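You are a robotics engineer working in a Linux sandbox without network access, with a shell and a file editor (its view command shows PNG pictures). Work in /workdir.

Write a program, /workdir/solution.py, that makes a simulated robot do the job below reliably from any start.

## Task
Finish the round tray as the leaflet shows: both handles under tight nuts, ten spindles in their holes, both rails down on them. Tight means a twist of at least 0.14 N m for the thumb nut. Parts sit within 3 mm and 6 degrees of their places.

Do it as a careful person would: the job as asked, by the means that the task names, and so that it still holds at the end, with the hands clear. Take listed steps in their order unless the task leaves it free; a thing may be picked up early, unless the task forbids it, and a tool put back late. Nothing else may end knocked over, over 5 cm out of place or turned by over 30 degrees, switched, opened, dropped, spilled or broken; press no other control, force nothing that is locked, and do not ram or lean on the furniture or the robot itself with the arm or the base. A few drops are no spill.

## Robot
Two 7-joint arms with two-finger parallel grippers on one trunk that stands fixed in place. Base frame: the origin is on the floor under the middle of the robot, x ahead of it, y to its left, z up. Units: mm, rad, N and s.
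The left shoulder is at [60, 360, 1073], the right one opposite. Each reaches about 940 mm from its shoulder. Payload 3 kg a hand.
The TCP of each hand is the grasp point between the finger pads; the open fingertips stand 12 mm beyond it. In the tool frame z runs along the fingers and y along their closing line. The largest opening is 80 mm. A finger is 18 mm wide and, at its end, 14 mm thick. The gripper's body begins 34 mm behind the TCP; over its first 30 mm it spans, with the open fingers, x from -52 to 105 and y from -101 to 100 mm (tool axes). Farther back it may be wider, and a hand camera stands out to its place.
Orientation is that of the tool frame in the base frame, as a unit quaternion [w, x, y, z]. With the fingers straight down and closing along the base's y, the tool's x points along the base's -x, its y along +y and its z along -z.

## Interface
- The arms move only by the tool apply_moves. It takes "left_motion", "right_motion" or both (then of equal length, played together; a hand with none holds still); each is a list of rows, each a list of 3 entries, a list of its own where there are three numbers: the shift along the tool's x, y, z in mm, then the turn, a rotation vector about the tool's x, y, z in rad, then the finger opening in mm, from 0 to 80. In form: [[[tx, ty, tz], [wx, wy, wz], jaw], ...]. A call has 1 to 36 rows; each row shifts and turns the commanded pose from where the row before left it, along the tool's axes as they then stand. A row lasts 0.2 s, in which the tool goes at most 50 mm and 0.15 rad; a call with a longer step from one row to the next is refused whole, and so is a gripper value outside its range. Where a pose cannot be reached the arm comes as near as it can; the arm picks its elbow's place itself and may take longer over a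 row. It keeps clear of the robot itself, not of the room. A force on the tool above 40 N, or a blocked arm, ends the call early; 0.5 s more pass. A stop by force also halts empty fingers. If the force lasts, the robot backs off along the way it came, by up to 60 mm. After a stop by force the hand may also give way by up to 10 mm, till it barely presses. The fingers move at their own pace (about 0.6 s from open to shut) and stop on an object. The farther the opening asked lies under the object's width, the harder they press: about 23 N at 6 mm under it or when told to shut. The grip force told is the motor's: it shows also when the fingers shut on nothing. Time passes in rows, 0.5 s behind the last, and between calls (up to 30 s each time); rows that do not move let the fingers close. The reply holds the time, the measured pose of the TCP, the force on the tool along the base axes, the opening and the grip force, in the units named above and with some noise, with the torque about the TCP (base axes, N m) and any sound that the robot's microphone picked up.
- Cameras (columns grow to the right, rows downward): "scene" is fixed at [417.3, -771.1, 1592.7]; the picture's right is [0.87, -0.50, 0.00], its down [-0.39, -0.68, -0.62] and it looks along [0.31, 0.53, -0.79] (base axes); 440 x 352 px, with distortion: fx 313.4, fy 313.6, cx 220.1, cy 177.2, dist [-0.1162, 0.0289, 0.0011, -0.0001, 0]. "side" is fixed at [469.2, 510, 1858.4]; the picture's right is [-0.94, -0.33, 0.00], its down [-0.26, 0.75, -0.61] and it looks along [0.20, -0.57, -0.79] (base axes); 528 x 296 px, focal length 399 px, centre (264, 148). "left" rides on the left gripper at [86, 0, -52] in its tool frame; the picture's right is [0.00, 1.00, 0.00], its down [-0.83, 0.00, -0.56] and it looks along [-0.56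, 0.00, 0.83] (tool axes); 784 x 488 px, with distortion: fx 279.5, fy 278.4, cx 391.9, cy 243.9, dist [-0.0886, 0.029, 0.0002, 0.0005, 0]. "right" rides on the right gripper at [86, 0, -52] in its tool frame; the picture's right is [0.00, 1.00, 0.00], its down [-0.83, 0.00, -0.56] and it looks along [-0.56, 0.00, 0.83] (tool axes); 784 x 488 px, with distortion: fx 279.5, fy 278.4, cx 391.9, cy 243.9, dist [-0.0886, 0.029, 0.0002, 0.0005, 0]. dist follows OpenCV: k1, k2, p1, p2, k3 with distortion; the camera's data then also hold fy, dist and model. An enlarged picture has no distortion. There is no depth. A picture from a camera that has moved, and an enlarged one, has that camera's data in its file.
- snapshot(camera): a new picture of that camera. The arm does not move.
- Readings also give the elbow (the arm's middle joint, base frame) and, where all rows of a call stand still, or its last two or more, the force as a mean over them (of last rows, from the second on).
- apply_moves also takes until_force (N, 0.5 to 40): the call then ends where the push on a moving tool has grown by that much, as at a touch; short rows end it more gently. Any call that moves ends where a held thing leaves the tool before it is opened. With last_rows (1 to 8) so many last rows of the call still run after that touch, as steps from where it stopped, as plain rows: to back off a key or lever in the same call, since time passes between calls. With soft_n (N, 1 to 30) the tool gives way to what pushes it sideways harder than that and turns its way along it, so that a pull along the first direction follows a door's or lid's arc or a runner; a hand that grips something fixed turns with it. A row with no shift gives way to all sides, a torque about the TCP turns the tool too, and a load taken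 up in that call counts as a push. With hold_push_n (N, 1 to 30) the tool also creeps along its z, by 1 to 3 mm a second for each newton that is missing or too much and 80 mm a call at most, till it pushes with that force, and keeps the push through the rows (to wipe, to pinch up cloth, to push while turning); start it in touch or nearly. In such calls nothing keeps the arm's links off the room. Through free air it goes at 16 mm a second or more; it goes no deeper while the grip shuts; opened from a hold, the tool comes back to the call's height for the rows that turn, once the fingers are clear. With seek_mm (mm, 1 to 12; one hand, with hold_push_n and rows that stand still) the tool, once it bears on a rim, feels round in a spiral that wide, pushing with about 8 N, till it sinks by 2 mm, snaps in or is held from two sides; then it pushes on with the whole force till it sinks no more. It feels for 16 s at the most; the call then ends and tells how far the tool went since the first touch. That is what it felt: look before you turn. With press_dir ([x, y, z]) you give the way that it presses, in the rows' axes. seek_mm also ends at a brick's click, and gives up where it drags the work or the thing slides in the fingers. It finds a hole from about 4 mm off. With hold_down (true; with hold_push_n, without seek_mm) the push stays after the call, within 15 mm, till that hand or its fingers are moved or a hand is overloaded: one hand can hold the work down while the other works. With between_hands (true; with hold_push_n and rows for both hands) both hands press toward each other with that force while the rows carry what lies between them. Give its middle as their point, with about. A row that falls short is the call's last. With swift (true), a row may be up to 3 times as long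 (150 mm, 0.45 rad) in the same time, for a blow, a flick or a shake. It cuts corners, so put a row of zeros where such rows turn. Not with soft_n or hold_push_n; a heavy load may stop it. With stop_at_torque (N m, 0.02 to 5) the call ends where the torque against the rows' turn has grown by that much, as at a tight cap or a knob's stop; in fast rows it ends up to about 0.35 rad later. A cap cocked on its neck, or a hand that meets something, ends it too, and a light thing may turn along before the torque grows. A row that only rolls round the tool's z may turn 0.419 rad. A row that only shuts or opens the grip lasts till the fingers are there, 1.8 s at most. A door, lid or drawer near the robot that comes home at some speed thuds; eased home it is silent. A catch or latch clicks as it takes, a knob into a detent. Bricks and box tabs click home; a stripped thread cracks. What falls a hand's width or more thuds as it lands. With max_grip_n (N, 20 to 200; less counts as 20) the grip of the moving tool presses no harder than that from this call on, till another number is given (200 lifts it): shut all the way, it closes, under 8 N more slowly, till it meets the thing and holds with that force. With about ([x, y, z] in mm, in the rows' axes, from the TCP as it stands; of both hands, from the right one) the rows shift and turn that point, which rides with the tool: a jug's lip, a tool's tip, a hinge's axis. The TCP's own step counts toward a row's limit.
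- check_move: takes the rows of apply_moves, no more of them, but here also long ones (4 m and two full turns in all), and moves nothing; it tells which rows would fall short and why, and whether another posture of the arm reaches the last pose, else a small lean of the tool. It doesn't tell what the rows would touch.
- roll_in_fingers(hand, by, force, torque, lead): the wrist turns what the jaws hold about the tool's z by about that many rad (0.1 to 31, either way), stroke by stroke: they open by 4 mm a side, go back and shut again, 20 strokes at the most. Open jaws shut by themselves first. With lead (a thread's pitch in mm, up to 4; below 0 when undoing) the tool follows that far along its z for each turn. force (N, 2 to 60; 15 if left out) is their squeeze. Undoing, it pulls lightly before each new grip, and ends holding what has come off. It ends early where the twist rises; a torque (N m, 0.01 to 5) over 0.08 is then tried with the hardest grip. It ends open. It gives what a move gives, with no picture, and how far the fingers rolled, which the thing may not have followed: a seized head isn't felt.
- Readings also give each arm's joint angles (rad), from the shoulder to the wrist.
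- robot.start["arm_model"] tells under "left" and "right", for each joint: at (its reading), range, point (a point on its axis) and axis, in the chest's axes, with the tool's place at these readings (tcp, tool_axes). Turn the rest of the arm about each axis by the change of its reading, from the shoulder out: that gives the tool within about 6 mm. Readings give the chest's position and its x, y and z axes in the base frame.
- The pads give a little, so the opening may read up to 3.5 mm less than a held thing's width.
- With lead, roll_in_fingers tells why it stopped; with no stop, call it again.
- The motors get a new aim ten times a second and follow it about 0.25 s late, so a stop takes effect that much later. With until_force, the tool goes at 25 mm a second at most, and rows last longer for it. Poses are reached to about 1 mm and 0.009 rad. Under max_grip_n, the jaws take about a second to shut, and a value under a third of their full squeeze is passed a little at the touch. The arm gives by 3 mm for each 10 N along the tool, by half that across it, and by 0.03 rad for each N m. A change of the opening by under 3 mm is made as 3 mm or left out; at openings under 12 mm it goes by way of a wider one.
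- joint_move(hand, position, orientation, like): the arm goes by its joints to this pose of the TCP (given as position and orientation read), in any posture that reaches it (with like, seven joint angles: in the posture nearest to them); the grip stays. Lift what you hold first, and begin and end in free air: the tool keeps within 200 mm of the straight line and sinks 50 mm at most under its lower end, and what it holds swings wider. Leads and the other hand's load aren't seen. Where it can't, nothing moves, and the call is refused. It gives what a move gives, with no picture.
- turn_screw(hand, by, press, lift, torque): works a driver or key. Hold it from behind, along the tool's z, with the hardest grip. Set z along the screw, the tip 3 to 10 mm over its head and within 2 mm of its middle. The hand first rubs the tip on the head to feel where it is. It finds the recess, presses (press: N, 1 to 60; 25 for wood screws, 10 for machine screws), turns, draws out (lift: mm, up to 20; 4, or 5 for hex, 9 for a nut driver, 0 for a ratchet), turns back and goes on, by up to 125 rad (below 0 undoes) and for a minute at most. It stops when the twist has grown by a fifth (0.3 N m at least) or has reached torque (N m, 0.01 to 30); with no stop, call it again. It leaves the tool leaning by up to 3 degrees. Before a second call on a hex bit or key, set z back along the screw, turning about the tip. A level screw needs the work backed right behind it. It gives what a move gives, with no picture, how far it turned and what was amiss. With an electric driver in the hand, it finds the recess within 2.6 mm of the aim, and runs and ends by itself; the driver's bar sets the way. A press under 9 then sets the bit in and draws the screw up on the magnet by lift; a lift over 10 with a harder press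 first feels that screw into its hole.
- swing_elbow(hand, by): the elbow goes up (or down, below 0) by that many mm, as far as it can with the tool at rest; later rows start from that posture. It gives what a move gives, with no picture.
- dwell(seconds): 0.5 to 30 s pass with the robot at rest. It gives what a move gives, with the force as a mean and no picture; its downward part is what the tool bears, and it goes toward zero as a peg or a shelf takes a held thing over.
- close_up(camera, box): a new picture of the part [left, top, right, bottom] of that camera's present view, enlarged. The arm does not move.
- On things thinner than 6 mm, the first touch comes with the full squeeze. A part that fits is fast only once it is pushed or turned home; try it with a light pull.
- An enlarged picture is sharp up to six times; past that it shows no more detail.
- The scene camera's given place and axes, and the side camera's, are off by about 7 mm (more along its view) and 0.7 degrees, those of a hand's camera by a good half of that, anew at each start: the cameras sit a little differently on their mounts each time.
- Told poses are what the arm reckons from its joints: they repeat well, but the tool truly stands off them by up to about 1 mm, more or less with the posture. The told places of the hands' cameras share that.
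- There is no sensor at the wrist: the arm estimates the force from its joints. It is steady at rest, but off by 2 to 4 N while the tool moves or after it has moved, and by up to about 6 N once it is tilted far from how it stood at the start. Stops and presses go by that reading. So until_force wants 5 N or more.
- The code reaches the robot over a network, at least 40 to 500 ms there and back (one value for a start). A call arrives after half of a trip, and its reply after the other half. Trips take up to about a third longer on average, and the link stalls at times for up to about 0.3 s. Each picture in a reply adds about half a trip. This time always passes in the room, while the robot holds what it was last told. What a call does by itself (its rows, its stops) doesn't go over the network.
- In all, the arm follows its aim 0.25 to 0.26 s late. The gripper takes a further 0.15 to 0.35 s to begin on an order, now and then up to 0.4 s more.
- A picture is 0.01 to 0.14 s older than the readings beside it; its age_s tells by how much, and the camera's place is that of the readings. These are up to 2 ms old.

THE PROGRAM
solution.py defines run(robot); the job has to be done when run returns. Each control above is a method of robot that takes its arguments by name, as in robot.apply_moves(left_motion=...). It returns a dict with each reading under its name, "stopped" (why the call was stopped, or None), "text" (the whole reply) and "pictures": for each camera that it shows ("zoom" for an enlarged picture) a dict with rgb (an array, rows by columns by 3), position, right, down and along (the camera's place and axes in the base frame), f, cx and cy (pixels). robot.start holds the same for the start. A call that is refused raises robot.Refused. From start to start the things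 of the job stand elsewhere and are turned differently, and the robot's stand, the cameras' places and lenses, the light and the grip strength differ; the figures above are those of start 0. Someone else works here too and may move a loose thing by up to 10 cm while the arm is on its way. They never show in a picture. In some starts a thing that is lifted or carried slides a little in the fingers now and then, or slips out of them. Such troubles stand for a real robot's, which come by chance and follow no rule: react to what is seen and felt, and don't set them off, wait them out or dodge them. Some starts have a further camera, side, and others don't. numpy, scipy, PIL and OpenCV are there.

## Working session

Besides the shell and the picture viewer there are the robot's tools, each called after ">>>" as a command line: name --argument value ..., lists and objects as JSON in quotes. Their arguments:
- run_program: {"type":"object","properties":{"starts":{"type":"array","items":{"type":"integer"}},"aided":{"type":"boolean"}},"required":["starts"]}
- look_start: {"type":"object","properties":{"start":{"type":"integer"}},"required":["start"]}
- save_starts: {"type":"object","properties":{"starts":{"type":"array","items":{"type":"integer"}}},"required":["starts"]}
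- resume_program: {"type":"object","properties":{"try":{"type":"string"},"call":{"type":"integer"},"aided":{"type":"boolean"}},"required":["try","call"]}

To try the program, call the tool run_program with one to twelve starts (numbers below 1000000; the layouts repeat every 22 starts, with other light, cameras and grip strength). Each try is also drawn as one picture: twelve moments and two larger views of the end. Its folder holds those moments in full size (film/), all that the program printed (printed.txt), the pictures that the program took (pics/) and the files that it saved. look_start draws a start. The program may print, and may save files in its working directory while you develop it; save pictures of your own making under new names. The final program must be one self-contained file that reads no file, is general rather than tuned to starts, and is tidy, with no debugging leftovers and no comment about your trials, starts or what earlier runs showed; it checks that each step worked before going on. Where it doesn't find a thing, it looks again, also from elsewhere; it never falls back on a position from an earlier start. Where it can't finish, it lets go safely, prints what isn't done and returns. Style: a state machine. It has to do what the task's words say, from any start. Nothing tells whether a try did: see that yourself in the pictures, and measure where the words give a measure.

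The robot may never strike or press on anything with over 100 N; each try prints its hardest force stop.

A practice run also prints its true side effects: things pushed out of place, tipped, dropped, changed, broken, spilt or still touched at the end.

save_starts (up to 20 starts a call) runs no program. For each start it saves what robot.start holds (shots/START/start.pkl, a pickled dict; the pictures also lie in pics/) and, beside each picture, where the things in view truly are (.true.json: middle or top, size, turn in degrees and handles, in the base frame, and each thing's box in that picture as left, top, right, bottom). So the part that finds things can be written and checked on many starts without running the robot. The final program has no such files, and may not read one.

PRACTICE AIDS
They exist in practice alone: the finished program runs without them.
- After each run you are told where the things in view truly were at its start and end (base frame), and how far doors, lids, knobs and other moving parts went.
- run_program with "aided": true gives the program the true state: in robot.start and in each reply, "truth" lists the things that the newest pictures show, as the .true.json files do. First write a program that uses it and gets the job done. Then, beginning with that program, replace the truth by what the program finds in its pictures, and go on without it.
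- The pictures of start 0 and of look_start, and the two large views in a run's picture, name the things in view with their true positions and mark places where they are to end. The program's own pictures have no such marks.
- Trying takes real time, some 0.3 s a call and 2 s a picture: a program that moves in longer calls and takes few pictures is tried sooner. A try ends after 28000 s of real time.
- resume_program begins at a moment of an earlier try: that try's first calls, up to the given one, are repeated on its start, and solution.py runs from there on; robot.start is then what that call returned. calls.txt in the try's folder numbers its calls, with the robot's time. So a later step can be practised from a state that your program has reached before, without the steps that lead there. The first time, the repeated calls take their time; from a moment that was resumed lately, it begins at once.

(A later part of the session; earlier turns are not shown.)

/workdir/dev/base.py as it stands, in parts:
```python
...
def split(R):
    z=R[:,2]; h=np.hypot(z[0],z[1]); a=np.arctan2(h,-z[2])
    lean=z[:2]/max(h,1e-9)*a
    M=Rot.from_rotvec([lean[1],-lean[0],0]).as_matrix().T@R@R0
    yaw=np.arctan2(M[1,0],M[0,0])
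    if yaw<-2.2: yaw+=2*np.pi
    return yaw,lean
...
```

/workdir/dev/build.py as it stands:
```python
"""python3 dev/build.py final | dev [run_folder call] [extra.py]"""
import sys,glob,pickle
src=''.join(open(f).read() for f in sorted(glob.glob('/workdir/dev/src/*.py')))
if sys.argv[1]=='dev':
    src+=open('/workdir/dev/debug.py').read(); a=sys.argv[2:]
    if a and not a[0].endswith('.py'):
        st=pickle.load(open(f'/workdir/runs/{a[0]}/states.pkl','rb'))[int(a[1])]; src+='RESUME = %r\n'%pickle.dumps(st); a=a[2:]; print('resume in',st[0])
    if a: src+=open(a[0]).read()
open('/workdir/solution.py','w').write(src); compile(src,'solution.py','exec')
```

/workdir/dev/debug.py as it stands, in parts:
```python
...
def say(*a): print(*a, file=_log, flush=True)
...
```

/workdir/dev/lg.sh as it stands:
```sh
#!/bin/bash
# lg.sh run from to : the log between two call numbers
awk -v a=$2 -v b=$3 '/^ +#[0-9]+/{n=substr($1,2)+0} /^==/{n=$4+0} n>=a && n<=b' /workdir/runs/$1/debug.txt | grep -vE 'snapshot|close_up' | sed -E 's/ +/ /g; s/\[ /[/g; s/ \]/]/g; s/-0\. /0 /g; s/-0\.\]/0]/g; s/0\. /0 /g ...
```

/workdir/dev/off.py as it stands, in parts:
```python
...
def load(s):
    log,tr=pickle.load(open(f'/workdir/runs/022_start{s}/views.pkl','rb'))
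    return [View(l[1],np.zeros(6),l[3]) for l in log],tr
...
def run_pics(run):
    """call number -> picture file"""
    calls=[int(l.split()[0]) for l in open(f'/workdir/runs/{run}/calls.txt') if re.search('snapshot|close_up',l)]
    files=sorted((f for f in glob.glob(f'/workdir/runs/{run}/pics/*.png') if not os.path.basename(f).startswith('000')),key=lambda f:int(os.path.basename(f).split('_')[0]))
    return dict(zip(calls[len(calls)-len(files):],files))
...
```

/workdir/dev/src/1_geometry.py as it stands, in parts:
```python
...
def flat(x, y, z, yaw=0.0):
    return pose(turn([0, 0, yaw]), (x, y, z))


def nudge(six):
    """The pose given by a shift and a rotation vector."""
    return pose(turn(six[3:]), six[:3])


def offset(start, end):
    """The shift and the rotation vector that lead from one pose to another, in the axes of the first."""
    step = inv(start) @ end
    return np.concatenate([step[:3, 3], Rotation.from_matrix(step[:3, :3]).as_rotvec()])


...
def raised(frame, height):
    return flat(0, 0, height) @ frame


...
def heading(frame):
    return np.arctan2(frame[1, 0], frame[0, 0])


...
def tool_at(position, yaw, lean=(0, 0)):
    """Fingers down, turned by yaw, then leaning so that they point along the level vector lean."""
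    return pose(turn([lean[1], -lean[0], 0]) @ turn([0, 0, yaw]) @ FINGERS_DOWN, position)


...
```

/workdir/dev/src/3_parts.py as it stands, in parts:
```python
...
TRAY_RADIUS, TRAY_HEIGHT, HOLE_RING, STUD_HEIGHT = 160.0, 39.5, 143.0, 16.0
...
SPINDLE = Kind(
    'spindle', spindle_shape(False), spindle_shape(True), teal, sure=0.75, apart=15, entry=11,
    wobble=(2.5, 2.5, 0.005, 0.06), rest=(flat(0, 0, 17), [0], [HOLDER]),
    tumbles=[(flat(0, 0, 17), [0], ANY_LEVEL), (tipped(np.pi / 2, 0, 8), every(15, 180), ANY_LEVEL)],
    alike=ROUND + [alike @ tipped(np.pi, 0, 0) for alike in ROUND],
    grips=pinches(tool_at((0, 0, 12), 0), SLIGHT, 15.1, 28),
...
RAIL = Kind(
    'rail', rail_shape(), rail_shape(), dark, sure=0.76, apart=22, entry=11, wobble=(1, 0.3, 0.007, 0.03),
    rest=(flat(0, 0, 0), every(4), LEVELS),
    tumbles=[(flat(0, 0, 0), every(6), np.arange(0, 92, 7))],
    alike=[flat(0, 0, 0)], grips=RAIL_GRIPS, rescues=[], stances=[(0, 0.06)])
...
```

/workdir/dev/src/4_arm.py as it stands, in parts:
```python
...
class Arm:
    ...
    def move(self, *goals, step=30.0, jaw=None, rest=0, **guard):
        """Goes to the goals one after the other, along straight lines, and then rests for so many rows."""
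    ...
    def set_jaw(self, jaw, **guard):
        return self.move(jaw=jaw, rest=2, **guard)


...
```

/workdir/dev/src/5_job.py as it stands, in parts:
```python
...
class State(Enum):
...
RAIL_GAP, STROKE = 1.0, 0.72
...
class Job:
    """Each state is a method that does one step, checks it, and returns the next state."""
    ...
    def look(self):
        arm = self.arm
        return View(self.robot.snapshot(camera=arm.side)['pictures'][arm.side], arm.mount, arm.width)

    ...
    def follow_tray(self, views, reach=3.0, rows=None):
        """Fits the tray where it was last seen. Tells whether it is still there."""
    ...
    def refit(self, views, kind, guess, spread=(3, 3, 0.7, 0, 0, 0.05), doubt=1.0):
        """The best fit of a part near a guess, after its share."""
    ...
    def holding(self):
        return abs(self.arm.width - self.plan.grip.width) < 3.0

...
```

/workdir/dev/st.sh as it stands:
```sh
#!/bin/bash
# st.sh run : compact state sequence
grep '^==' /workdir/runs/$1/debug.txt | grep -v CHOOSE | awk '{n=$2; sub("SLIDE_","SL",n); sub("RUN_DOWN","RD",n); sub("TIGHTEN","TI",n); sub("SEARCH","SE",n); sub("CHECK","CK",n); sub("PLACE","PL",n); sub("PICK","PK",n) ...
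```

```bash
cd /workdir; cat > /tmp/x16.py <<'E'
REC = []; rng = np.random.default_rng(int(time.time() * 1000) % 1000003)
NMAX = 50
def cycles(job):
    arm = job.arm; last = {}; rd = arm.read; seat = job.seat
    def read(reply, aim=None): last.update(h='heard' in reply['text'], f=np.array(reply['right_ft_force'])); rd(reply, aim)
    arm.read = read
    def note(): return dict(tool=arm.tool.copy(), w=arm.width, stop=arm.stopped, call=_n['calls'], **last)
    def state():
        v = [job.look()]; seat.filled = True; job.follow_tray(v); seat.filled = False
        sh, T = job.refit(v, RAIL, job.tray @ seat.place, (1, 1, 2, .04, .04, .01)); o = offset(job.tray @ seat.place, T)
        return sh > .75 and norm(o[:3]) < 2.4 and norm(o[3:5]) < 0.04, T, sh
    side = 1 if seat is job.seats[17] else -1
    arm.move(raised(arm.aim, 22), step=5, rest=2); good, T, sh = state(); say('FIRST', good, sh)
    while good and len(REC) < NMAX:
        a = rng.choice(ANGLES); r = dict(a=a, row=seat.name); REC.append(r); a = np.radians(a)
        grip = tool_at((HOLE_RING * (np.cos(a) - 1), HOLE_RING * np.sin(a), 15.5), a + side * np.pi / 2)
        base = job.tray @ seat.place @ grip; at = flat(*T[:2, 3], (job.tray @ seat.place)[2, 3], heading(T)) @ grip
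        arm.move(raised(at, 22), step=15, rest=2); arm.move(raised(at, 3), step=5, rest=2); arm.move(at, step=2, rest=2, until_force=10)
        arm.set_jaw(0); r['g'] = note(); g = arm.tool.copy()
        bad = 'regrip' if not job.holding() or arm.stopped or last['h'] else ''
        if not bad:
            at = base @ nudge(offset(at, g) * (1, 0, 1, 1, 1, 0))
            arm.move(raised(g, 3), raised(at, 2), step=1.2, rest=1); h = last['h']
            arm.move(raised(at, RAIL_GAP), step=0.6, rest=1, until_force=5); r['d'] = note()
            ok, r['T0'], _ = state()
            bad = 'held' if not job.holding() or arm.stopped or last['h'] or h or not ok else ''
        arm.move(arm.tool, rest=1); arm.set_jaw(32); r['o'] = note()
        bad = bad or ('open' if last['h'] or arm.stopped else '')
        arm.move(raised(arm.aim, 22), step=5, rest=2)
        good, T, sh = state(); r['T'] = T; r['good'] = good; r['seat'] = job.tray @ seat.place
        r['bad'] = bad or ('' if good else 'seen'); pickle.dump(REC, open('rec.pkl', 'wb'))
        if r['bad']: say('BAD', len(REC), r['a'], r['bad'], good)
    del arm.read
ANGLES = [0, 0, -10, 10, -20, 20]
_review = Job.review
def review(self, views):
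    _review(self, views)
    for s in self.seats[:12]: s.done = True
Job.review = review
_missing = Job.missing
Job.missing = lambda self, kind: _missing(self, kind) if kind in (SPINDLE, RAIL) or self.seat is None else 0
def HOOK(job, state):
    if state is State.CHOOSE and not job.seats[0].done:
        for s in job.seats[:12]: s.done = True
    if state is State.CHECK and job.seat.kind is RAIL:
        cycles(job); job.seat.tries = 0
        if len(REC) >= NMAX: return None
    if _n['calls'] > 1000 or state is State.INSPECT or job.searches > 2: return None
    return state
E
cat > /tmp/ra.py <<'E'
import glob,pickle,sys,collections,numpy as np
R=[]
for pre in sys.argv[1:]:
    for f in sorted(glob.glob(f'/workdir/runs/{pre}*/rec.pkl')):
        r=pickle.load(open(f,'rb')); R+=r; print(f.split('/')[3],len(r),[(i,int(x['a']),x['bad'],x['good']) for i,x in enumerate(r) if x['bad']])
for key in sorted({(x['row'],int(x['a']),x.get('how','')) for x in R}):
    S=[x['bad'] for x in R if (x['row'],int(x['a']),x.get('how',''))==key]; print(key,len(S),dict(collections.Counter(S)))
E
python3 dev/build.py dev /tmp/x16.py
```

```text
(no output)
```

>>> run_program --starts '[29,31,32,33,36,47]' --aided true

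```text
start 29: the program ran to its end; ended at 1855 s after 847 calls; force stops 0; side effects: none; picture: runs/058_start29/film.png
truly, at the start (base frame, mm): rose tray board middle [762.0, -270.0, 747.0], turned -92.0 degrees; spindle middle [867.0, 103.0, 758.0], turned -91.0 degrees; spindle middle [866.0, 38.0, 758.0], turned -91.0 degrees; spindle middle [865.0, -27.0, 758.0], turned -91.0 degrees; spindle middle [812.0, 103.0, 758.0], turned -91.0 degrees; spindle middle [811.0, 38.0, 758.0], turned -91.0 degrees; spindle middle [810.0, -27.0, 758.0], turned -91.0 degrees; spindle middle [757.0, 104.0, 758.0], turned -91.0 degrees; spindle middle [756.0, 39.0, 758.0], turned -91.0 degrees; spindle middle [755.0, -26.0, 758.0], turned -91.0 degrees; spindle middle [702.0, 105.0, 758.0], turned -91.0 degrees; curved rail middle [757.0, -505.0, 736.0], turned 4.0 degrees; bow handle middle [765.0, -612.0, 748.0], turned -86.0 degrees; curved rail middle [761.0, -557.0, 736.0], turned 4.0 degrees; bow handle middle [768.0, -657.0, 748.0], turned -86.0 degrees; thumb nut middle [649.0, 115.0, 739.0], turned -1.0 degrees
truly, at the end (base frame, mm): rose tray board middle [762.0, -269.0, 747.0], turned -92.0 degrees; spindle middle [613.0, -271.0, 768.0], turned 50.0 degrees; spindle middle [623.0, -300.0, 768.0], turned -122.0 degrees; spindle middle [648.0, -356.0, 777.0], turned -167.0 degrees; spindle middle [867.0, -365.0, 777.0], turned -47.0 degrees; spindle middle [705.0, 39.0, 758.0], turned -94.0 degrees; spindle middle [704.0, -25.0, 758.0], turned -91.0 degrees; spindle middle [791.0, -254.0, 768.0], turned 118.0 degrees; spindle middle [916.0, -442.0, 728.0], turned -81.0 degrees; spindle middle [875.0, -181.0, 777.0], turned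 147.0 degrees; spindle middle [597.0, 107.0, 758.0], turned -104.0 degrees; curved rail middle [627.0, -313.0, 768.0], turned 83.0 degrees; bow handle middle [765.0, -612.0, 748.0], turned -86.0 degrees; curved rail middle [761.0, -557.0, 736.0], turned 4.0 degrees; bow handle middle [768.0, -657.0, 748.0], turned -86.0 degrees; thumb nut middle [548.0, 120.0, 739.0], turned -2.0 degrees
Not done: near spindle 1, near spindle 2, near spindle 3, near spindle 4, near rail.

start 31: the program ran to its end; ended at 1590 s after 1045 calls; force stops 2, the hardest at 40 N; side effects: gt spindle0 on the floor; gt rail0 is still touched; picture: runs/058_start31/film.png
truly, at the start (base frame, mm): rose tray board middle [747.0, -255.0, 747.0], turned -91.0 degrees; spindle middle [870.0, 100.0, 758.0], turned -90.0 degrees; spindle middle [870.0, 35.0, 758.0], turned -90.0 degrees; spindle middle [870.0, -30.0, 758.0], turned -90.0 degrees; spindle middle [815.0, 100.0, 758.0], turned -90.0 degrees; spindle middle [815.0, 35.0, 758.0], turned -90.0 degrees; spindle middle [815.0, -30.0, 758.0], turned -90.0 degrees; spindle middle [760.0, 100.0, 758.0], turned -90.0 degrees; spindle middle [760.0, 35.0, 758.0], turned -90.0 degrees; spindle middle [760.0, -30.0, 758.0], turned -90.0 degrees; spindle middle [705.0, 100.0, 758.0], turned -90.0 degrees; curved rail middle [760.0, -493.0, 736.0], turned 6.0 degrees; bow handle middle [772.0, -600.0, 748.0], turned -84.0 degrees; curved rail middle [766.0, -545.0, 736.0], turned 6.0 degrees; bow handle middle [776.0, -645.0, 748.0], turned -84.0 degrees; thumb nut middle [652.0, 110.0, 739.0], turned 0.0 degrees
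truly, at the end (base frame, mm): rose tray board middle [743.0, -264.0, 747.0], turned -87.0 degrees; spindle middle [339.0, -451.0, 8.0], turned -3.0 degrees; spindle middle [948.0, -342.0, 728.0], turned 91.0 degrees; spindle middle [639.0, -362.0, 778.0], turned -115.0 degrees; spindle middle [839.0, -48.0, 728.0], turned -175.0 degrees; spindle middle [705.0, 36.0, 758.0], turned -90.0 degrees; spindle middle [599.0, -271.0, 777.0], turned -133.0 degrees; spindle middle [603.0, -221.0, 778.0], turned -132.0 degrees; spindle middle [627.0, -105.0, 728.0], turned -179.0 degrees; spindle middle [650.0, -29.0, 758.0], turned -89.0 degrees; spindle middle [611.0, -318.0, 777.0], turned -3.0 degrees; curved rail middle [627.0, -250.0, 787.0], turned 96.0 degrees; bow handle middle [772.0, -600.0, 748.0], turned -84.0 degrees; curved rail middle [766.0, -545.0, 736.0], turned 6.0 degrees; bow handle middle [776.0, -645.0, 748.0], turned -84.0 degrees; thumb nut middle [546.0, 111.0, 739.0], turned -1.0 degrees

start 32: the program ran to its end; ended at 1164 s after 686 calls; force stops 0; side effects: gt rail0 on the floor; picture: runs/058_start32/film.png
truly, at the start (base frame, mm): rose tray board middle [768.0, -259.0, 747.0], turned -87.0 degrees; spindle middle [870.0, 100.0, 758.0], turned -90.0 degrees; spindle middle [870.0, 35.0, 758.0], turned -90.0 degrees; spindle middle [870.0, -30.0, 758.0], turned -90.0 degrees; spindle middle [815.0, 100.0, 758.0], turned -90.0 degrees; spindle middle [815.0, 35.0, 758.0], turned -90.0 degrees; spindle middle [815.0, -30.0, 758.0], turned -90.0 degrees; spindle middle [760.0, 100.0, 758.0], turned -90.0 degrees; spindle middle [760.0, 35.0, 758.0], turned -90.0 degrees; spindle middle [760.0, -30.0, 758.0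], turned -90.0 degrees; spindle middle [705.0, 100.0, 758.0], turned -90.0 degrees; curved rail middle [756.0, -494.0, 736.0], turned -2.0 degrees; bow handle middle [752.0, -601.0, 748.0], turned -92.0 degrees; curved rail middle [754.0, -546.0, 736.0], turned -2.0 degrees; bow handle middle [750.0, -646.0, 748.0], turned -92.0 degrees; thumb nut middle [652.0, 110.0, 739.0], turned 0.0 degrees
truly, at the end (base frame, mm): rose tray board middle [768.0, -259.0, 747.0], turned -87.0 degrees; spindle middle [653.0, -171.0, 778.0], turned 168.0 degrees; spindle middle [625.0, -265.0, 777.0], turned 168.0 degrees; spindle middle [874.0, -162.0, 777.0], turned 15.0 degrees; spindle middle [910.0, -252.0, 777.0], turned -27.0 degrees; spindle middle [704.0, 35.0, 758.0], turned -91.0 degrees; spindle middle [662.0, -355.0, 777.0], turned -131.0 degrees; spindle middle [631.0, -215.0, 777.0], turned -119.0 degrees; spindle middle [637.0, -313.0, 777.0], turned 20.0 degrees; spindle middle [881.0, -346.0, 777.0], turned -103.0 degrees; spindle middle [595.0, 101.0, 758.0], turned -91.0 degrees; curved rail middle [655.0, -148.0, 28.0], turned -158.0 degrees; bow handle middle [752.0, -601.0, 748.0], turned -92.0 degrees; curved rail middle [643.0, -262.0, 806.0], turned 95.0 degrees; bow handle middle [750.0, -646.0, 748.0], turned -92.0 degrees; thumb nut middle [546.0, 114.0, 739.0], turned -2.0 degrees

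start 33: the program ran to its end; ended at 1224 s after 658 calls; force stops 0; side effects: gt rail0 on the floor; picture: runs/058_start33/film.png
truly, at the start (base frame, mm): rose tray board middle [745.0, -261.0, 747.0], turned -93.0 degrees; spindle middle [870.0, 100.0, 758.0], turned -90.0 degrees; spindle middle [870.0, 35.0, 758.0], turned -90.0 degrees; spindle middle [870.0, -30.0, 758.0], turned -90.0 degrees; spindle middle [815.0, 100.0, 758.0], turned -90.0 degrees; spindle middle [815.0, 35.0, 758.0], turned -90.0 degrees; spindle middle [815.0, -30.0, 758.0], turned -90.0 degrees; spindle middle [760.0, 100.0, 758.0], turned -90.0 degrees; spindle middle [760.0, 35.0, 758.0], turned -90.0 degrees; spindle middle [760.0, -30.0, 758.0], turned -90.0 degrees; spindle middle [705.0, 100.0, 758.0], turned -90.0 degrees; curved rail middle [761.0, -493.0, 736.0], turned 1.0 degrees; bow handle middle [763.0, -601.0, 748.0], turned -89.0 degrees; curved rail middle [762.0, -545.0, 736.0], turned 1.0 degrees; bow handle middle [765.0, -646.0, 748.0], turned -89.0 degrees; thumb nut middle [652.0, 110.0, 739.0], turned 0.0 degrees
truly, at the end (base frame, mm): rose tray board middle [747.0, -261.0, 747.0], turned -94.0 degrees; spindle middle [617.0, -203.0, 777.0], turned 127.0 degrees; spindle middle [605.0, -251.0, 777.0], turned -138.0 degrees; spindle middle [632.0, -345.0, 777.0], turned -168.0 degrees; spindle middle [610.0, -301.0, 777.0], turned 100.0 degrees; spindle middle [708.0, 38.0, 758.0], turned -89.0 degrees; spindle middle [709.0, -26.0, 758.0], turned -89.0 degrees; spindle middle [653.0, 102.0, 758.0], turned -90.0 degrees; spindle middle [644.0, -162.0, 777.0], turned 160.0 degrees; spindle middle [654.0, -27.0, 758.0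], turned -89.0 degrees; spindle middle [598.0, 102.0, 758.0], turned -90.0 degrees; curved rail middle [381.0, 195.0, 7.0], turned -2.0 degrees; bow handle middle [763.0, -601.0, 748.0], turned -89.0 degrees; curved rail middle [623.0, -252.0, 801.0], turned 86.0 degrees; bow handle middle [765.0, -646.0, 748.0], turned -89.0 degrees; thumb nut middle [546.0, 112.0, 739.0], turned 0.0 degrees

start 36: the program ran to its end; ended at 1760 s after 1008 calls; force stops 0; side effects: none; picture: runs/058_start36/film.png
truly, at the start (base frame, mm): rose tray board middle [754.0, -260.0, 747.0], turned -87.0 degrees; spindle middle [872.0, 106.0, 758.0], turned -91.0 degrees; spindle middle [871.0, 41.0, 758.0], turned -91.0 degrees; spindle middle [869.0, -24.0, 758.0], turned -91.0 degrees; spindle middle [817.0, 107.0, 758.0], turned -91.0 degrees; spindle middle [816.0, 42.0, 758.0], turned -91.0 degrees; spindle middle [814.0, -23.0, 758.0], turned -91.0 degrees; spindle middle [762.0, 108.0, 758.0], turned -91.0 degrees; spindle middle [761.0, 43.0, 758.0], turned -91.0 degrees; spindle middle [760.0, -22.0, 758.0], turned -91.0 degrees; spindle middle [707.0, 109.0, 758.0], turned -91.0 degrees; curved rail middle [758.0, -501.0, 736.0], turned -3.0 degrees; bow handle middle [753.0, -609.0, 748.0], turned -93.0 degrees; curved rail middle [756.0, -553.0, 736.0], turned -3.0 degrees; bow handle middle [751.0, -653.0, 748.0], turned -93.0 degrees; thumb nut middle [654.0, 120.0, 739.0], turned -1.0 degrees
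truly, at the end (base frame, mm): rose tray board middle [754.0, -260.0, 747.0], turned -87.0 degrees; spindle middle [617.0, -217.0, 777.0], turned 143.0 degrees; spindle middle [611.0, -266.0, 777.0], turned 168.0 degrees; spindle middle [859.0, -163.0, 777.0], turned -176.0 degrees; spindle middle [754.0, -259.0, 768.0], turned -90.0 degrees; spindle middle [704.0, 47.0, 758.0], turned -91.0 degrees; spindle middle [649.0, -357.0, 777.0], turned 83.0 degrees; spindle middle [640.0, -173.0, 777.0], turned -103.0 degrees; spindle middle [867.0, -346.0, 777.0], turned -163.0 degrees; spindle middle [647.0, -16.0, 758.0], turned -91.0 degrees; spindle middle [595.0, 115.0, 758.0], turned -92.0 degrees; curved rail middle [754.0, -503.0, 736.0], turned 1.0 degrees; bow handle middle [753.0, -609.0, 748.0], turned -93.0 degrees; curved rail middle [756.0, -553.0, 736.0], turned -3.0 degrees; bow handle middle [751.0, -653.0, 748.0], turned -93.0 degrees; thumb nut middle [544.0, 127.0, 739.0], turned -2.0 degrees

start 47: the program ran to its end; ended at 1670 s after 890 calls; force stops 1, the hardest at 40 N; side effects: gt spindle2 on the floor; gt rail0 on the floor; picture: runs/058_start47/film.png
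truly, at the start (base frame, mm): rose tray board middle [772.0, -266.0, 747.0], turned -93.0 degrees; spindle middle [870.0, 100.0, 758.0], turned -90.0 degrees; spindle middle [870.0, 35.0, 758.0], turned -90.0 degrees; spindle middle [870.0, -30.0, 758.0], turned -90.0 degrees; spindle middle [815.0, 100.0, 758.0], turned -90.0 degrees; spindle middle [815.0, 35.0, 758.0], turned -90.0 degrees; spindle middle [815.0, -30.0, 758.0], turned -90.0 degrees; spindle middle [760.0, 100.0, 758.0], turned -90.0 degrees; spindle middle [760.0, 35.0, 758.0], turned -90.0 degrees; spindle middle [760.0, -30.0, 758.0], turned -90.0 degrees; spindle middle [705.0, 100.0, 758.0], turned -90.0 degrees; curved rail middle [773.0, -496.0, 736.0], turned 2.0 degrees; bow handle middle [777.0, -603.0, 748.0], turned -88.0 degrees; curved rail middle [775.0, -548.0, 736.0], turned 2.0 degrees; bow handle middle [778.0, -648.0, 748.0], turned -88.0 degrees; thumb nut middle [652.0, 110.0, 739.0], turned 0.0 degrees
truly, at the end (base frame, mm): rose tray board middle [783.0, -297.0, 747.0], turned -119.0 degrees; spindle middle [877.0, -378.0, 728.0], turned 134.0 degrees; spindle middle [715.0, -127.0, 728.0], turned -98.0 degrees; spindle middle [317.0, -409.0, 8.0], turned 120.0 degrees; spindle middle [791.0, -277.0, 768.0], turned -112.0 degrees; spindle middle [708.0, 37.0, 758.0], turned -91.0 degrees; spindle middle [643.0, -325.0, 777.0], turned -134.0 degrees; spindle middle [819.0, -37.0, 728.0], turned 143.0 degrees; spindle middle [827.0, -434.0, 776.0], turned 141.0 degrees; spindle middle [652.0, -27.0, 758.0], turned -90.0 degrees; spindle middle [599.0, 103.0, 758.0], turned -91.0 degrees; curved rail middle [505.0, -68.0, 7.0], turned 34.0 degrees; bow handle middle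 [777.0, -603.0, 748.0], turned -88.0 degrees; curved rail middle [659.0, -247.0, 788.0], turned 36.0 degrees; bow handle middle [778.0, -648.0, 748.0], turned -88.0 degrees; thumb nut middle [548.0, 114.0, 739.0], turned -1.0 degrees
Not done: near spindle 1, near spindle 2, near spindle 3, near spindle 4, near rail.
```

```bash
cd /workdir; ls runs | grep '^058'; python3 /tmp/ra.py 058; grep -c FIRST runs/058*/debug.txt; grep -h FIRST runs/058*/debug.txt | cut -c1-11 | sort | uniq -c
```

```text
058_start29
058_start31
058_start32
058_start33
058_start36
058_start47
058_start29 2 [(1, 10, 'held', False)]
058_start31 27 [(1, -20, 'seen', False), (9, 0, 'regrip', np.True_), (15, 10, 'held', np.True_), (21, 10, 'held', np.True_), (26, 10, 'seen', np.False_)]
058_start32 8 [(2, -10, 'seen', False), (7, 10, 'seen', np.False_)]
058_start33 17 [(3, -10, 'held', np.True_), (7, 10, 'seen', False), (9, 10, 'held', np.True_), (10, 20, 'held', np.True_), (11, 0, 'held', np.True_), (12, -10, 'held', np.True_), (13, 0, 'held', np.True_), (14, -20, 'held', np.True_), (15, 10, 'held', np.True_), (16, -10, 'held', False)]
058_start36 13 [(11, -20, 'held', np.True_), (12, 20, 'held', False)]
058_start47 3 [(2, 20, 'open', False)]
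('near rail', -20, '') 9 {'': 6, 'seen': 1, 'held': 2}
('near rail', -10, '') 13 {'': 9, 'seen': 1, 'held': 3}
('near rail', 0, '') 23 {'': 20, 'regrip': 1, 'held': 2}
('near rail', 10, '') 15 {'held': 5, '': 7, 'seen': 3}
('near rail', 20, '') 10 {'': 7, 'held': 2, 'open': 1}
runs/058_start29/debug.txt:1
runs/058_start31/debug.txt:2
runs/058_start32/debug.txt:2
runs/058_start33/debug.txt:2
runs/058_start36/debug.txt:2
runs/058_start47/debug.txt:2
      2 FIRST False
      9 FIRST True 
```

```bash
cd /workdir; python3 - <<'E'
import re,glob,collections
C=collections.defaultdict(lambda:[0,0]); who=collections.defaultdict(list)
for f in sorted(glob.glob('runs/*/debug.txt')):
    run=f.split('/')[1]
    L=[l for l in open(f).read().split('\n') if l.startswith('==')]
    for a,b in zip(L,L[1:]):
        m=re.match(r'== CHECK call (\d+) .* ((far|near) spindle \d) try(\d)',a)
        if m:
            bad='CHOOSE' not in b; C[m[2]][0]+=1; C[m[2]][1]+=bad
            if bad: who[m[2]].append(run[:3]+'/'+run[9:]+':'+m[1])
for k in sorted(C): print(k,C[k],who[k])
E
python3 - <<'E'
import cv2,numpy as np,glob
a=cv2.imread('/workdir/start0/pics/000_scene.png'); print(a.shape)
exec(open('/workdir/dev/off.py').read())
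P=run_pics('057_start80'); ks=sorted(P)[:14]; print(ks)
ims=[cv2.resize(cv2.imread(P[k]),(588,366)) for k in ks[6:9]]+[cv2.resize(cv2.imread(P[k]),(588,366)) for k in ks[9:12]]
cv2.imwrite('/tmp/a.png',np.vstack([np.hstack(ims[:3]),np.hstack(ims[3:])]))
E
```

```text
far spindle 1 [66, 0] []
far spindle 2 [57, 0] []
far spindle 3 [57, 0] []
far spindle 4 [56, 0] []
far spindle 5 [62, 0] []
near spindle 1 [109, 0] []
near spindle 2 [104, 0] []
near spindle 3 [100, 3] ['029/0:777', '033/0:117', '033/5:125']
near spindle 4 [96, 1] ['034/35:938']
near spindle 5 [95, 1] ['034/31:763']
(352, 440, 3)
[3, 5, 7, 9, 11, 13, 15, 17, 19, 21, 23, 25, 27, 29]
```

View /tmp/a.png

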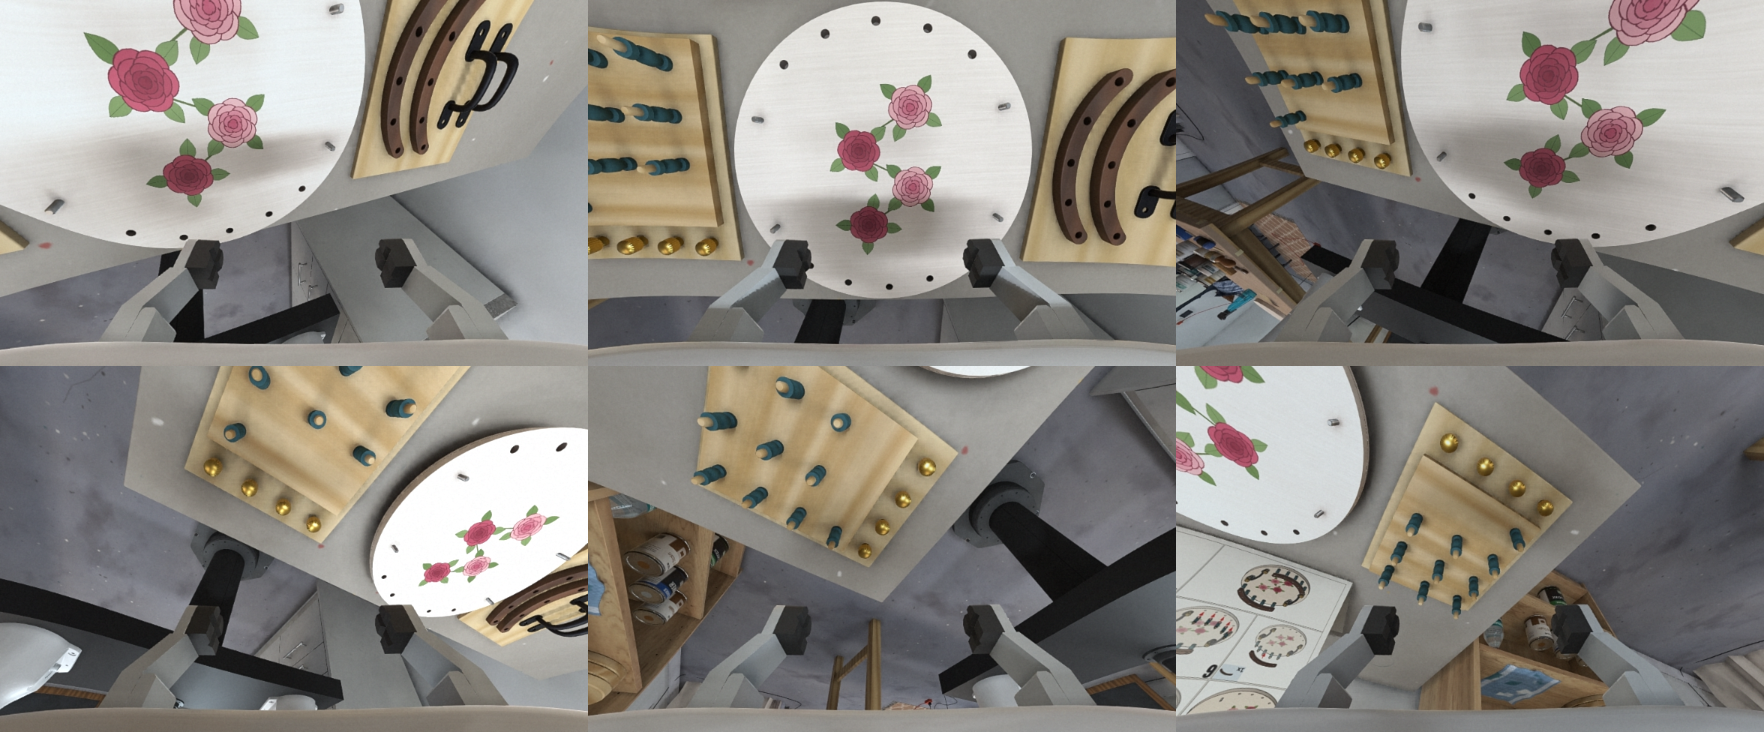

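```bash
cd /workdir; python3 - <<'E'
s=open('/tmp/x16.py').read()
s=s[:s.index('_review = Job.review')]+'''
def HOOK(job, state):
    if state is State.CHECK and job.seat.kind is RAIL:
        cycles(job); return None
    return state
'''
s=s.replace("ANGLES = [0, 0, -10, 10, -20, 20]","ANGLES = [-10, 10, -20, 20]").replace("NMAX = 50","NMAX = 40")
open('/tmp/x17.py','w').write(s)
E
python3 dev/build.py dev 057_start80 665 /tmp/x17.py
```

```text
resume in CHECK
```

>>> resume_program --try "057_start80" --call 665

```text
start 80: the program ran to its end; ended at 1450 s after 68 calls; force stops 0; side effects: none; picture: runs/059_start80/film.png
truly, at the start (base frame, mm): rose tray board middle [754.0, -260.0, 747.0], turned -87.0 degrees; spindle middle [872.0, 106.0, 758.0], turned -91.0 degrees; spindle middle [871.0, 41.0, 758.0], turned -91.0 degrees; spindle middle [869.0, -24.0, 758.0], turned -91.0 degrees; spindle middle [817.0, 107.0, 758.0], turned -91.0 degrees; spindle middle [816.0, 42.0, 758.0], turned -91.0 degrees; spindle middle [814.0, -23.0, 758.0], turned -91.0 degrees; spindle middle [762.0, 108.0, 758.0], turned -91.0 degrees; spindle middle [761.0, 43.0, 758.0], turned -91.0 degrees; spindle middle [760.0, -22.0, 758.0], turned -91.0 degrees; spindle middle [707.0, 109.0, 758.0], turned -91.0 degrees; curved rail middle [758.0, -501.0, 736.0], turned -3.0 degrees; bow handle middle [753.0, -609.0, 748.0], turned -93.0 degrees; curved rail middle [756.0, -553.0, 736.0], turned -3.0 degrees; bow handle middle [751.0, -653.0, 748.0], turned -93.0 degrees; thumb nut middle [654.0, 120.0, 739.0], turned -1.0 degrees
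truly, at the end (base frame, mm): rose tray board middle [683.0, -269.0, 747.0], turned -91.0 degrees; spindle middle [817.0, -320.0, 777.0], turned 166.0 degrees; spindle middle [826.0, -271.0, 777.0], turned 164.0 degrees; spindle middle [795.0, -179.0, 777.0], turned -107.0 degrees; spindle middle [819.0, -222.0, 777.0], turned -168.0 degrees; spindle middle [702.0, 43.0, 758.0], turned -91.0 degrees; spindle middle [702.0, -22.0, 758.0], turned -90.0 degrees; spindle middle [648.0, 107.0, 758.0], turned -91.0 degrees; spindle middle [796.0, -367.0, 780.0], turned 164.0 degrees; spindle middle [647.0, -22.0, 758.0], turned -90.0 degrees; spindle middle [593.0, 108.0, 758.0], turned -91.0 degrees; curved rail middle [808.0, -271.0, 803.0], turned -92.0 degrees; bow handle middle [686.0, -148.0, 779.0], turned 89.0 degrees; curved rail middle [756.0, -553.0, 736.0], turned -3.0 degrees; bow handle middle [681.0, -390.0, 779.0], turned -91.0 degrees; thumb nut middle [739.0, -392.0, 773.0], turned -42.0 degrees
```

```bash
cd /workdir; python3 /tmp/ra.py 059
```

```text
059_start80 6 [(4, -20, 'held', np.True_), (5, -10, 'seen', np.False_)]
('far rail', -20, '') 1 {'held': 1}
('far rail', -10, '') 3 {'': 2, 'seen': 1}
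('far rail', 20, '') 2 {'': 2}
```

```bash
cd /workdir; dev/lg.sh 059_start80 706 740 150 | grep -v marks; python3 - <<'E'
import glob,pickle,numpy as np
exec(open('/workdir/dev/off.py').read())
np.set_printoptions(precision=1,suppress=True,linewidth=200)
for f in sorted(glob.glob('/workdir/runs/05[89]*/rec.pkl')):
    for i,r in enumerate(pickle.load(open(f,'rb'))):
        if not r['good'] and 'T0' in r:
            o=offset(r['seat'],r['T0']); print(f.split('/')[3],i,r['a'],r['bad'],'held off',o[:3],np.degrees(o[3:]),'heard',r['g']['h'],r['d']['h'],r['o']['h'],'w',r['g']['w'],r['d']['w'],'dz',round((r['o']['tool']-r['d']['tool'])[2,3],1))
E
```

```text
 #706 t1415 n3 [818.4 -222.1 810.1] y-1.23 [0 0] f [0.9 -0.9 -0.2] w 19.8 g36 
 fit tray v1 r3.0 0.83 [682.2 -268.3 759.5] d [-0.5 0.5 0.1 0 0 -0.6]
 fit rail v1 r4.0 0.88 [826.7 -270.8 794.3] d [1.6 0.9 0.8 -0.2 0.7 0.9]
 #708 t1416 n2 [818.4 -222.1 810.1] y-1.23 [0 0] f [0.8 -0.9 -0.3] w 19.8 g37 
 #709 t1418 n2 [818.4 -222.1 810.1] y-1.23 [0 0] f [0.9 -0.9 0.2] w 31.8 
 #710 t1420 n7 [818.3 -221.8 832.3] y-1.23 [0 0] f [-0.6 -1.4 -0.6] w 31.8 
 fit tray v1 r3.0 0.77 [682. -268.3 759.5] d [-0.2 0 0.2 0 0 0.1]
 fit rail v1 r4.0 0.68 [825.4 -270.5 792.6] d [0.5 1. -0.9 0.2 -1. -1.6]
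 fit rail v1 r2.0 0.38 [824.6 -271.2 793.4] d [-0.4 0.3 -0.2 0.7 -0.7 -0.6]
 fit rail v1 r7.0 0.77 [825. -270.5 793.] d [0 0.9 -0.5 0 -0.4 -1.8]
 #712 t1422 n9 [813.5 -319. 831.2] y-1.98 [-0.01 0] f [-1.7 -1.7 -0.1] w 31.8 
 #713 t1424 n6 [813.9 -318.6 811.3] y-1.97 [-0.01 0] f [-1.1 -0.3 -0.1] w 31.8 
 #714 t1426 n4 [813.8 -318.7 809.1] y-1.97 [-0.01 0] f [-0.6 -0.9 0.2] w 31.8 
 #715 t1427 n2 [813.7 -319. 809.] y-1.97 [0 0] f [-1.1 -0.7 0.7] w 20.0 g38 
 #716 t1429 n6 [815.1 -320.8 811.3] y-1.94 [0 -0.01] f [-0.7 -0.8 0.2] w 20.0 g37 
 #717 t1430 n3 [814.8 -320.5 810.2] y-1.94 [0 -0.01] f [-0.4 -0.9 0] w 20.0 g37 
 fit tray v1 r3.0 0.84 [682.6 -268.8 759.7] d [0.6 -0.4 0.3 0 0 0.5]
 fit rail v1 r4.0 0.90 [825.2 -271.1 795.] d [-0.4 -0.6 1.3 -0.9 2.9 -0.4]
 #719 t1432 n2 [814.8 -320.5 810.2] y-1.94 [0 -0.01] f [-0.4 -1. 0] w 20.0 g37 
 #720 t1433 n2 [814.9 -320.5 810.2] y-1.94 [0 -0.01] f [-0.1 -1.2 0.1] w 32.0 
 #721 t1435 n7 [814.7 -320.7 832.] y-1.94 [0 -0.01] f [0.3 -1.4 -1.3] w 32.0 
 fit tray v1 r3.0 0.81 [682.3 -268.4 759.8] d [-0.3 0.3 0.5 0 0 0.2]
 fit rail v1 r4.0 0.77 [824.5 -269.4 792.] d [-0.8 0.3 -1.8 -3.5 1.3 -0.3]
 fit rail v1 r2.0 0.78 [825.1 -269.1 793.1] d [-0.2 0.6 -0.7 -1.8 0.1 -0.8]
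 fit rail v1 r7.0 0.77 [824.5 -269.4 792.] d [-0.8 0.3 -1.8 -3.5 1.3 -0.3]
BAD 5 -20 held True
 #723 t1437 n4 [822.5 -294.2 831.6] y-1.77 [0 0] f [0.1 -0.5 -0.3] w 32.0 
 #724 t1439 n6 [822.6 -294. 812.] y-1.77 [0 0] f [0.3 -1.1 0.9] w 32.0 
 #725 t1441 n4 [822.6 -293.8 809.5] y-1.77 [0 0] f [0.5 -1.3 1.] w 32.0 
 #726 t1442 n2 [822.6 -293.8 809.6] y-1.77 [0 0] f [0.1 -1.1 1.1] w 20.0 g37 
 #727 t1444 n5 [822.6 -293.8 811.9] y-1.76 [0 0] f [0.5 -1.3 0.1] w 19.8 g37 
 #728 t1445 n3 [823.2 -294.3 810.3] y-1.75 [0 0] f [0.5 -1. 0] w 19.8 g37 
 fit tray v1 r3.0 0.88 [683. -268.8 759.5] d [0.8 -0.3 0.1 0 0 -0.3]
 fit rail v1 r4.0 0.96 [826.5 -271.5 794.8] d [0.4 -0.7 1.4 -1.2 1.3 -0.6]
 #730 t1446 n2 [823.3 -294.2 810.6] y-1.75 [0 0] f [0.7 -1. 0.2] w 19.8 g37 
 #731 t1448 n2 [823.3 -294.2 810.6] y-1.75 [0 0] f [0.9 -1.2 0.4] w 31.8 
 #732 t1450 n7 [823.4 -294.1 832.5] y-1.75 [0 0] f [0.3 -1.4 0.2] w 31.8 
 fit tray v1 r3.0 0.90 [682.6 -268.7 759.5] d [-0.4 0.1 0.2 0 0 0.2]
 fit rail v1 r4.0 0.80 [825.6 -270.4 794.1] d [0 -0.2 0.6 -1.3 2.8 -0.9]
 fit rail v1 r2.0 0.79 [825.7 -269.8 794.] d [0.1 0.4 0.4 -1.3 2.4 -0.6]
 fit rail v1 r7.0 0.80 [825.6 -270.4 794.1] d [0 -0.2 0.6 -1.3 2.7 -0.9]
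BAD 6 -10 seen False
058_start29 1 10 held held off [ 1.3 -0.1  2.1] [ 0.2 -2.1 -0.4] heard False False False w 20.0 20.0 dz 0.0
058_start31 1 -20 seen held off [ 0.7 -0.3  1.4] [ 0.1  0.6 -0. ] heard False False False w 20.0 20.0 dz 0.1
058_start31 26 10 seen held off [0.5 0.3 1.5] [ 0.4 -0.1 -0.5] heard False False False w 19.9 19.9 dz 0.0
058_start32 2 -10 seen held off [ 0.1 -0.7  1. ] [ 0.3  1.4 -0.4] heard False False False w 19.9 19.9 dz 0.0
058_start32 7 10 seen held off [ 0.9 -0.5  0. ] [0.2 0.  0.2] heard False False False w 19.9 19.9 dz 0.1
058_start33 7 10 seen held off [-0.1  0.4  1.2] [ 0.4  1.7 -0.1] heard False False False w 20.0 20.0 dz 0.1
058_start33 16 -10 held held off [ 0.9 -0.2  6.2] [-2.6  0.4  0.5] heard False False False w 20.2 20.2 dz 0.0
058_start36 12 20 held held off [1.3 1.2 2. ] [-0.1  0.2  0.6] heard False False False w 20.1 20.1 dz -0.1
058_start47 2 20 open held off [0.6 0.3 0.2] [0.3 0.3 0.6] heard False False True w 20.0 20.0 dz -0.1
059_start80 5 -10 seen held off [ 0.9 -1.3  1.3] [-1.2  1.3 -0.8] heard False False False w 20.0 19.8 dz 0.3
```

```bash
cd /workdir; for r in 29 31 32 33 36 47; do echo "## $r"; grep -nE "^BAD|^FIRST|heard" runs/058_start$r/debug.txt | sed -E 's/ +/ /g' | cut -c1-210 | grep -v "held True"; dev/st.sh 058_start$r | cut -d' ' -f20- | cut -c1-420; done
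```

```text
## 29
421:FIRST True 0.9613899613899614
451: #219 t416 apply n7 [ 619.8 -288.9 832.6] y-1.43 [-0. 0.] f [-0.6 1.1 -1. ] w 32.2 ['heard: thud']
458:BAD 2 10 held False
1327: #715 t1552 apply n36 [ 707. -220.5 899.4] y0.21 [-0.01 0.01] f [-0.8 1.1 -0.4] w 0.0 g20 STOP stopped in row 20 (right hand): the held thing left the tool; the commanded pose is now the measured one ['hea
1408: #767 t1674 apply n16 [ 762. -269.5 949.4] y0.13 [0. 0.] f [-1.5 2.3 -0.1] w 0.0 g18 STOP stopped in row 16 (right hand): the held thing left the tool; the commanded pose is now the measured one ['heard: t
1476: #807 t1763 apply n16 [ 761.7 -268.4 950.2] y2.44 [-0. -0.] f [-0.1 2.6 -0.3] w 0.0 g20 STOP stopped in row 7 (right hand): the held thing left the tool; the commanded pose is now the measured one ['heard:
PL159 CK173 PK176 PL185 CK220 SE239 PK279 SET_DOWN288 SE295 PK328 PL336 CK350 PK353 PL362 SE412 PK421 PL429 SE480 PK537 PL545 SE596 PK617 SET_DOWN625 SE632 PK653 PL662 CK677 PK680 PL689 SE717 PK737 PL745 SE772 PK792 PL800 SE814 LEAVE846 
## 31
461:FIRST True 0.9477911646586346
491: #219 t362 apply n7 [ 614. -203.8 832.7] y-1.94 [-0. 0.01] f [1.3 0.4 0.7] w 32.0 ['heard: thud, thud']
498:BAD 2 -20 seen False
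1250:FIRST True 0.9203187250996016
1373: #682 t1100 apply n2 [ 604.6 -252.8 809.1] y-1.58 [-0. 0.] f [ 0.3 -0.1 0.3] w 20.2 g35 STOP stopped in row 1 (right hand): the force on the tool passed its limit at 40 N (the readings are from after the s
1381:BAD 10 0 regrip True
1675:BAD 27 10 seen False
1870: #968 t1480 apply n5 [ 603.9 -253.3 830.5] y1.57 [-0.01 0.02] f [0.3 0.6 1.7] w 20.0 g35 ['heard: thud', 'stops so far: 1, the hardest at 40 N']
PL159 CK173 PK176 PL185 CK220 SE239 PK271 SET_DOWN279 SE286 PK351 SET_DOWN359 SE366 PK387 SET_DOWN396 SE403 PK424 PL433 CK447 PK450 PL459 CK498 PK501 PL510 CK524 PK527 PL536 CK550 PK553 PL562 CK576 PK579 PL588 CK873 SE892 PK944 PL952 
## 32
635:FIRST True 0.9525691699604744
689:BAD 3 -10 seen False
699: #326 t560 apply n9 [ 767.4 -257.1 950.4] y-1.43 [-0. 0.] f [-0.2 -1. -0.5] w 80.1 ['heard: thud']
1203:FIRST True 0.9619771863117871
1291:BAD 8 10 seen False
PL180 CK194 PK197 PL206 CK220 PK223 PL232 CK246 PK249 PL258 CK322 SE341 PK405 PL413 CK427 PK430 SET_DOWN439 SE446 PK467 PL476 CK490 PK493 PL503 CK517 PK520 PL529 CK543 PK546 PL555 CK577 PK580 PL589 CK603 PK606 PL615 CK683 
## 33
411:FIRST True 0.9459459459459459
551:BAD 8 10 seen False
652: #353 t684 apply n3 [ 619. -159.8 876. ] y1.81 [ 0.36 -0.22] f [-0.4 -2.8 0.9] w 28.0 ['heard: thud']
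653: #354 t689 apply n20 [ 630.1 -159.6 949.9] y3.48 [0.01 0. ] f [-0.9 -1.5 1.3] w 79.7 ['heard: thud']
1006:FIRST True 0.9541984732824428
1177:BAD 17 -10 held False
PL159 CK173 PK176 PL185 CK286 SE305 PK349 SE352 PK409 PL417 CK431 PK434 PL443 CK457 PK460 SE463 PK483 PL491 CK505 PK508 PL517 CK531 PK534 PL543 CK655 
## 36
533:FIRST False 0.55859375
1352:FIRST True 0.94140625
1579:BAD 13 20 held False
PL223 CK237 PK240 PL249 CK262 SE281 PK313 SET_DOWN321 SE328 PK357 SET_DOWN365 SE372 PK393 PL402 CK471 PK491 PL499 CK514 PK517 PL526 CK540 PK543 PL552 SE556 PK577 SET_DOWN586 SE593 PK614 PL623 CK637 PK640 PL649 CK805 SE824 PK868 SET_DOWN876 SE883 PK900 SET_DOWN908 SE915 PK936 SE940 PK961 SE964 PK984 SE987 
## 47
515: #245 t407 apply n7 [ 630.2 -257.3 832.4] y1.52 [-0. -0.] f [-1.4 -0.8 -0.3] w 32.0 ['heard: thud, thud, thud']
522:FIRST False 0.14107883817427386
524: #247 t409 apply n4 [ 630.2 -257.4 852.1] y1.52 [-0. -0.] f [-1.1 -0.2 -0.4] w 32.0 ['heard: thud']
951:FIRST True 0.9661654135338346
997: #547 t939 apply n2 [ 635.3 -306.5 811.1] y-1.27 [ 0. -0.] f [-0.9 0. 1.1] w 21.8 STOP stopped in row 1 (right hand): the force on the tool passed its limit at 40 N (the readings are from after the stop); t
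1005:BAD 3 20 open False
PL199 CK221 PK224 PL233 CK246 SE265 PK285 SE291 PK336 SET_DOWN344 SE351 PK384 PL393 CK431 PK434 PL443 CK457 PK460 PL469 CK491 PK494 PL503 CK549 SE568 PK632 SE639 PK672 SE679 PK724 SE730 PK751 SET_DOWN759 SE766 PK799 SE805 PK838 PL847 LEAVE883 
```

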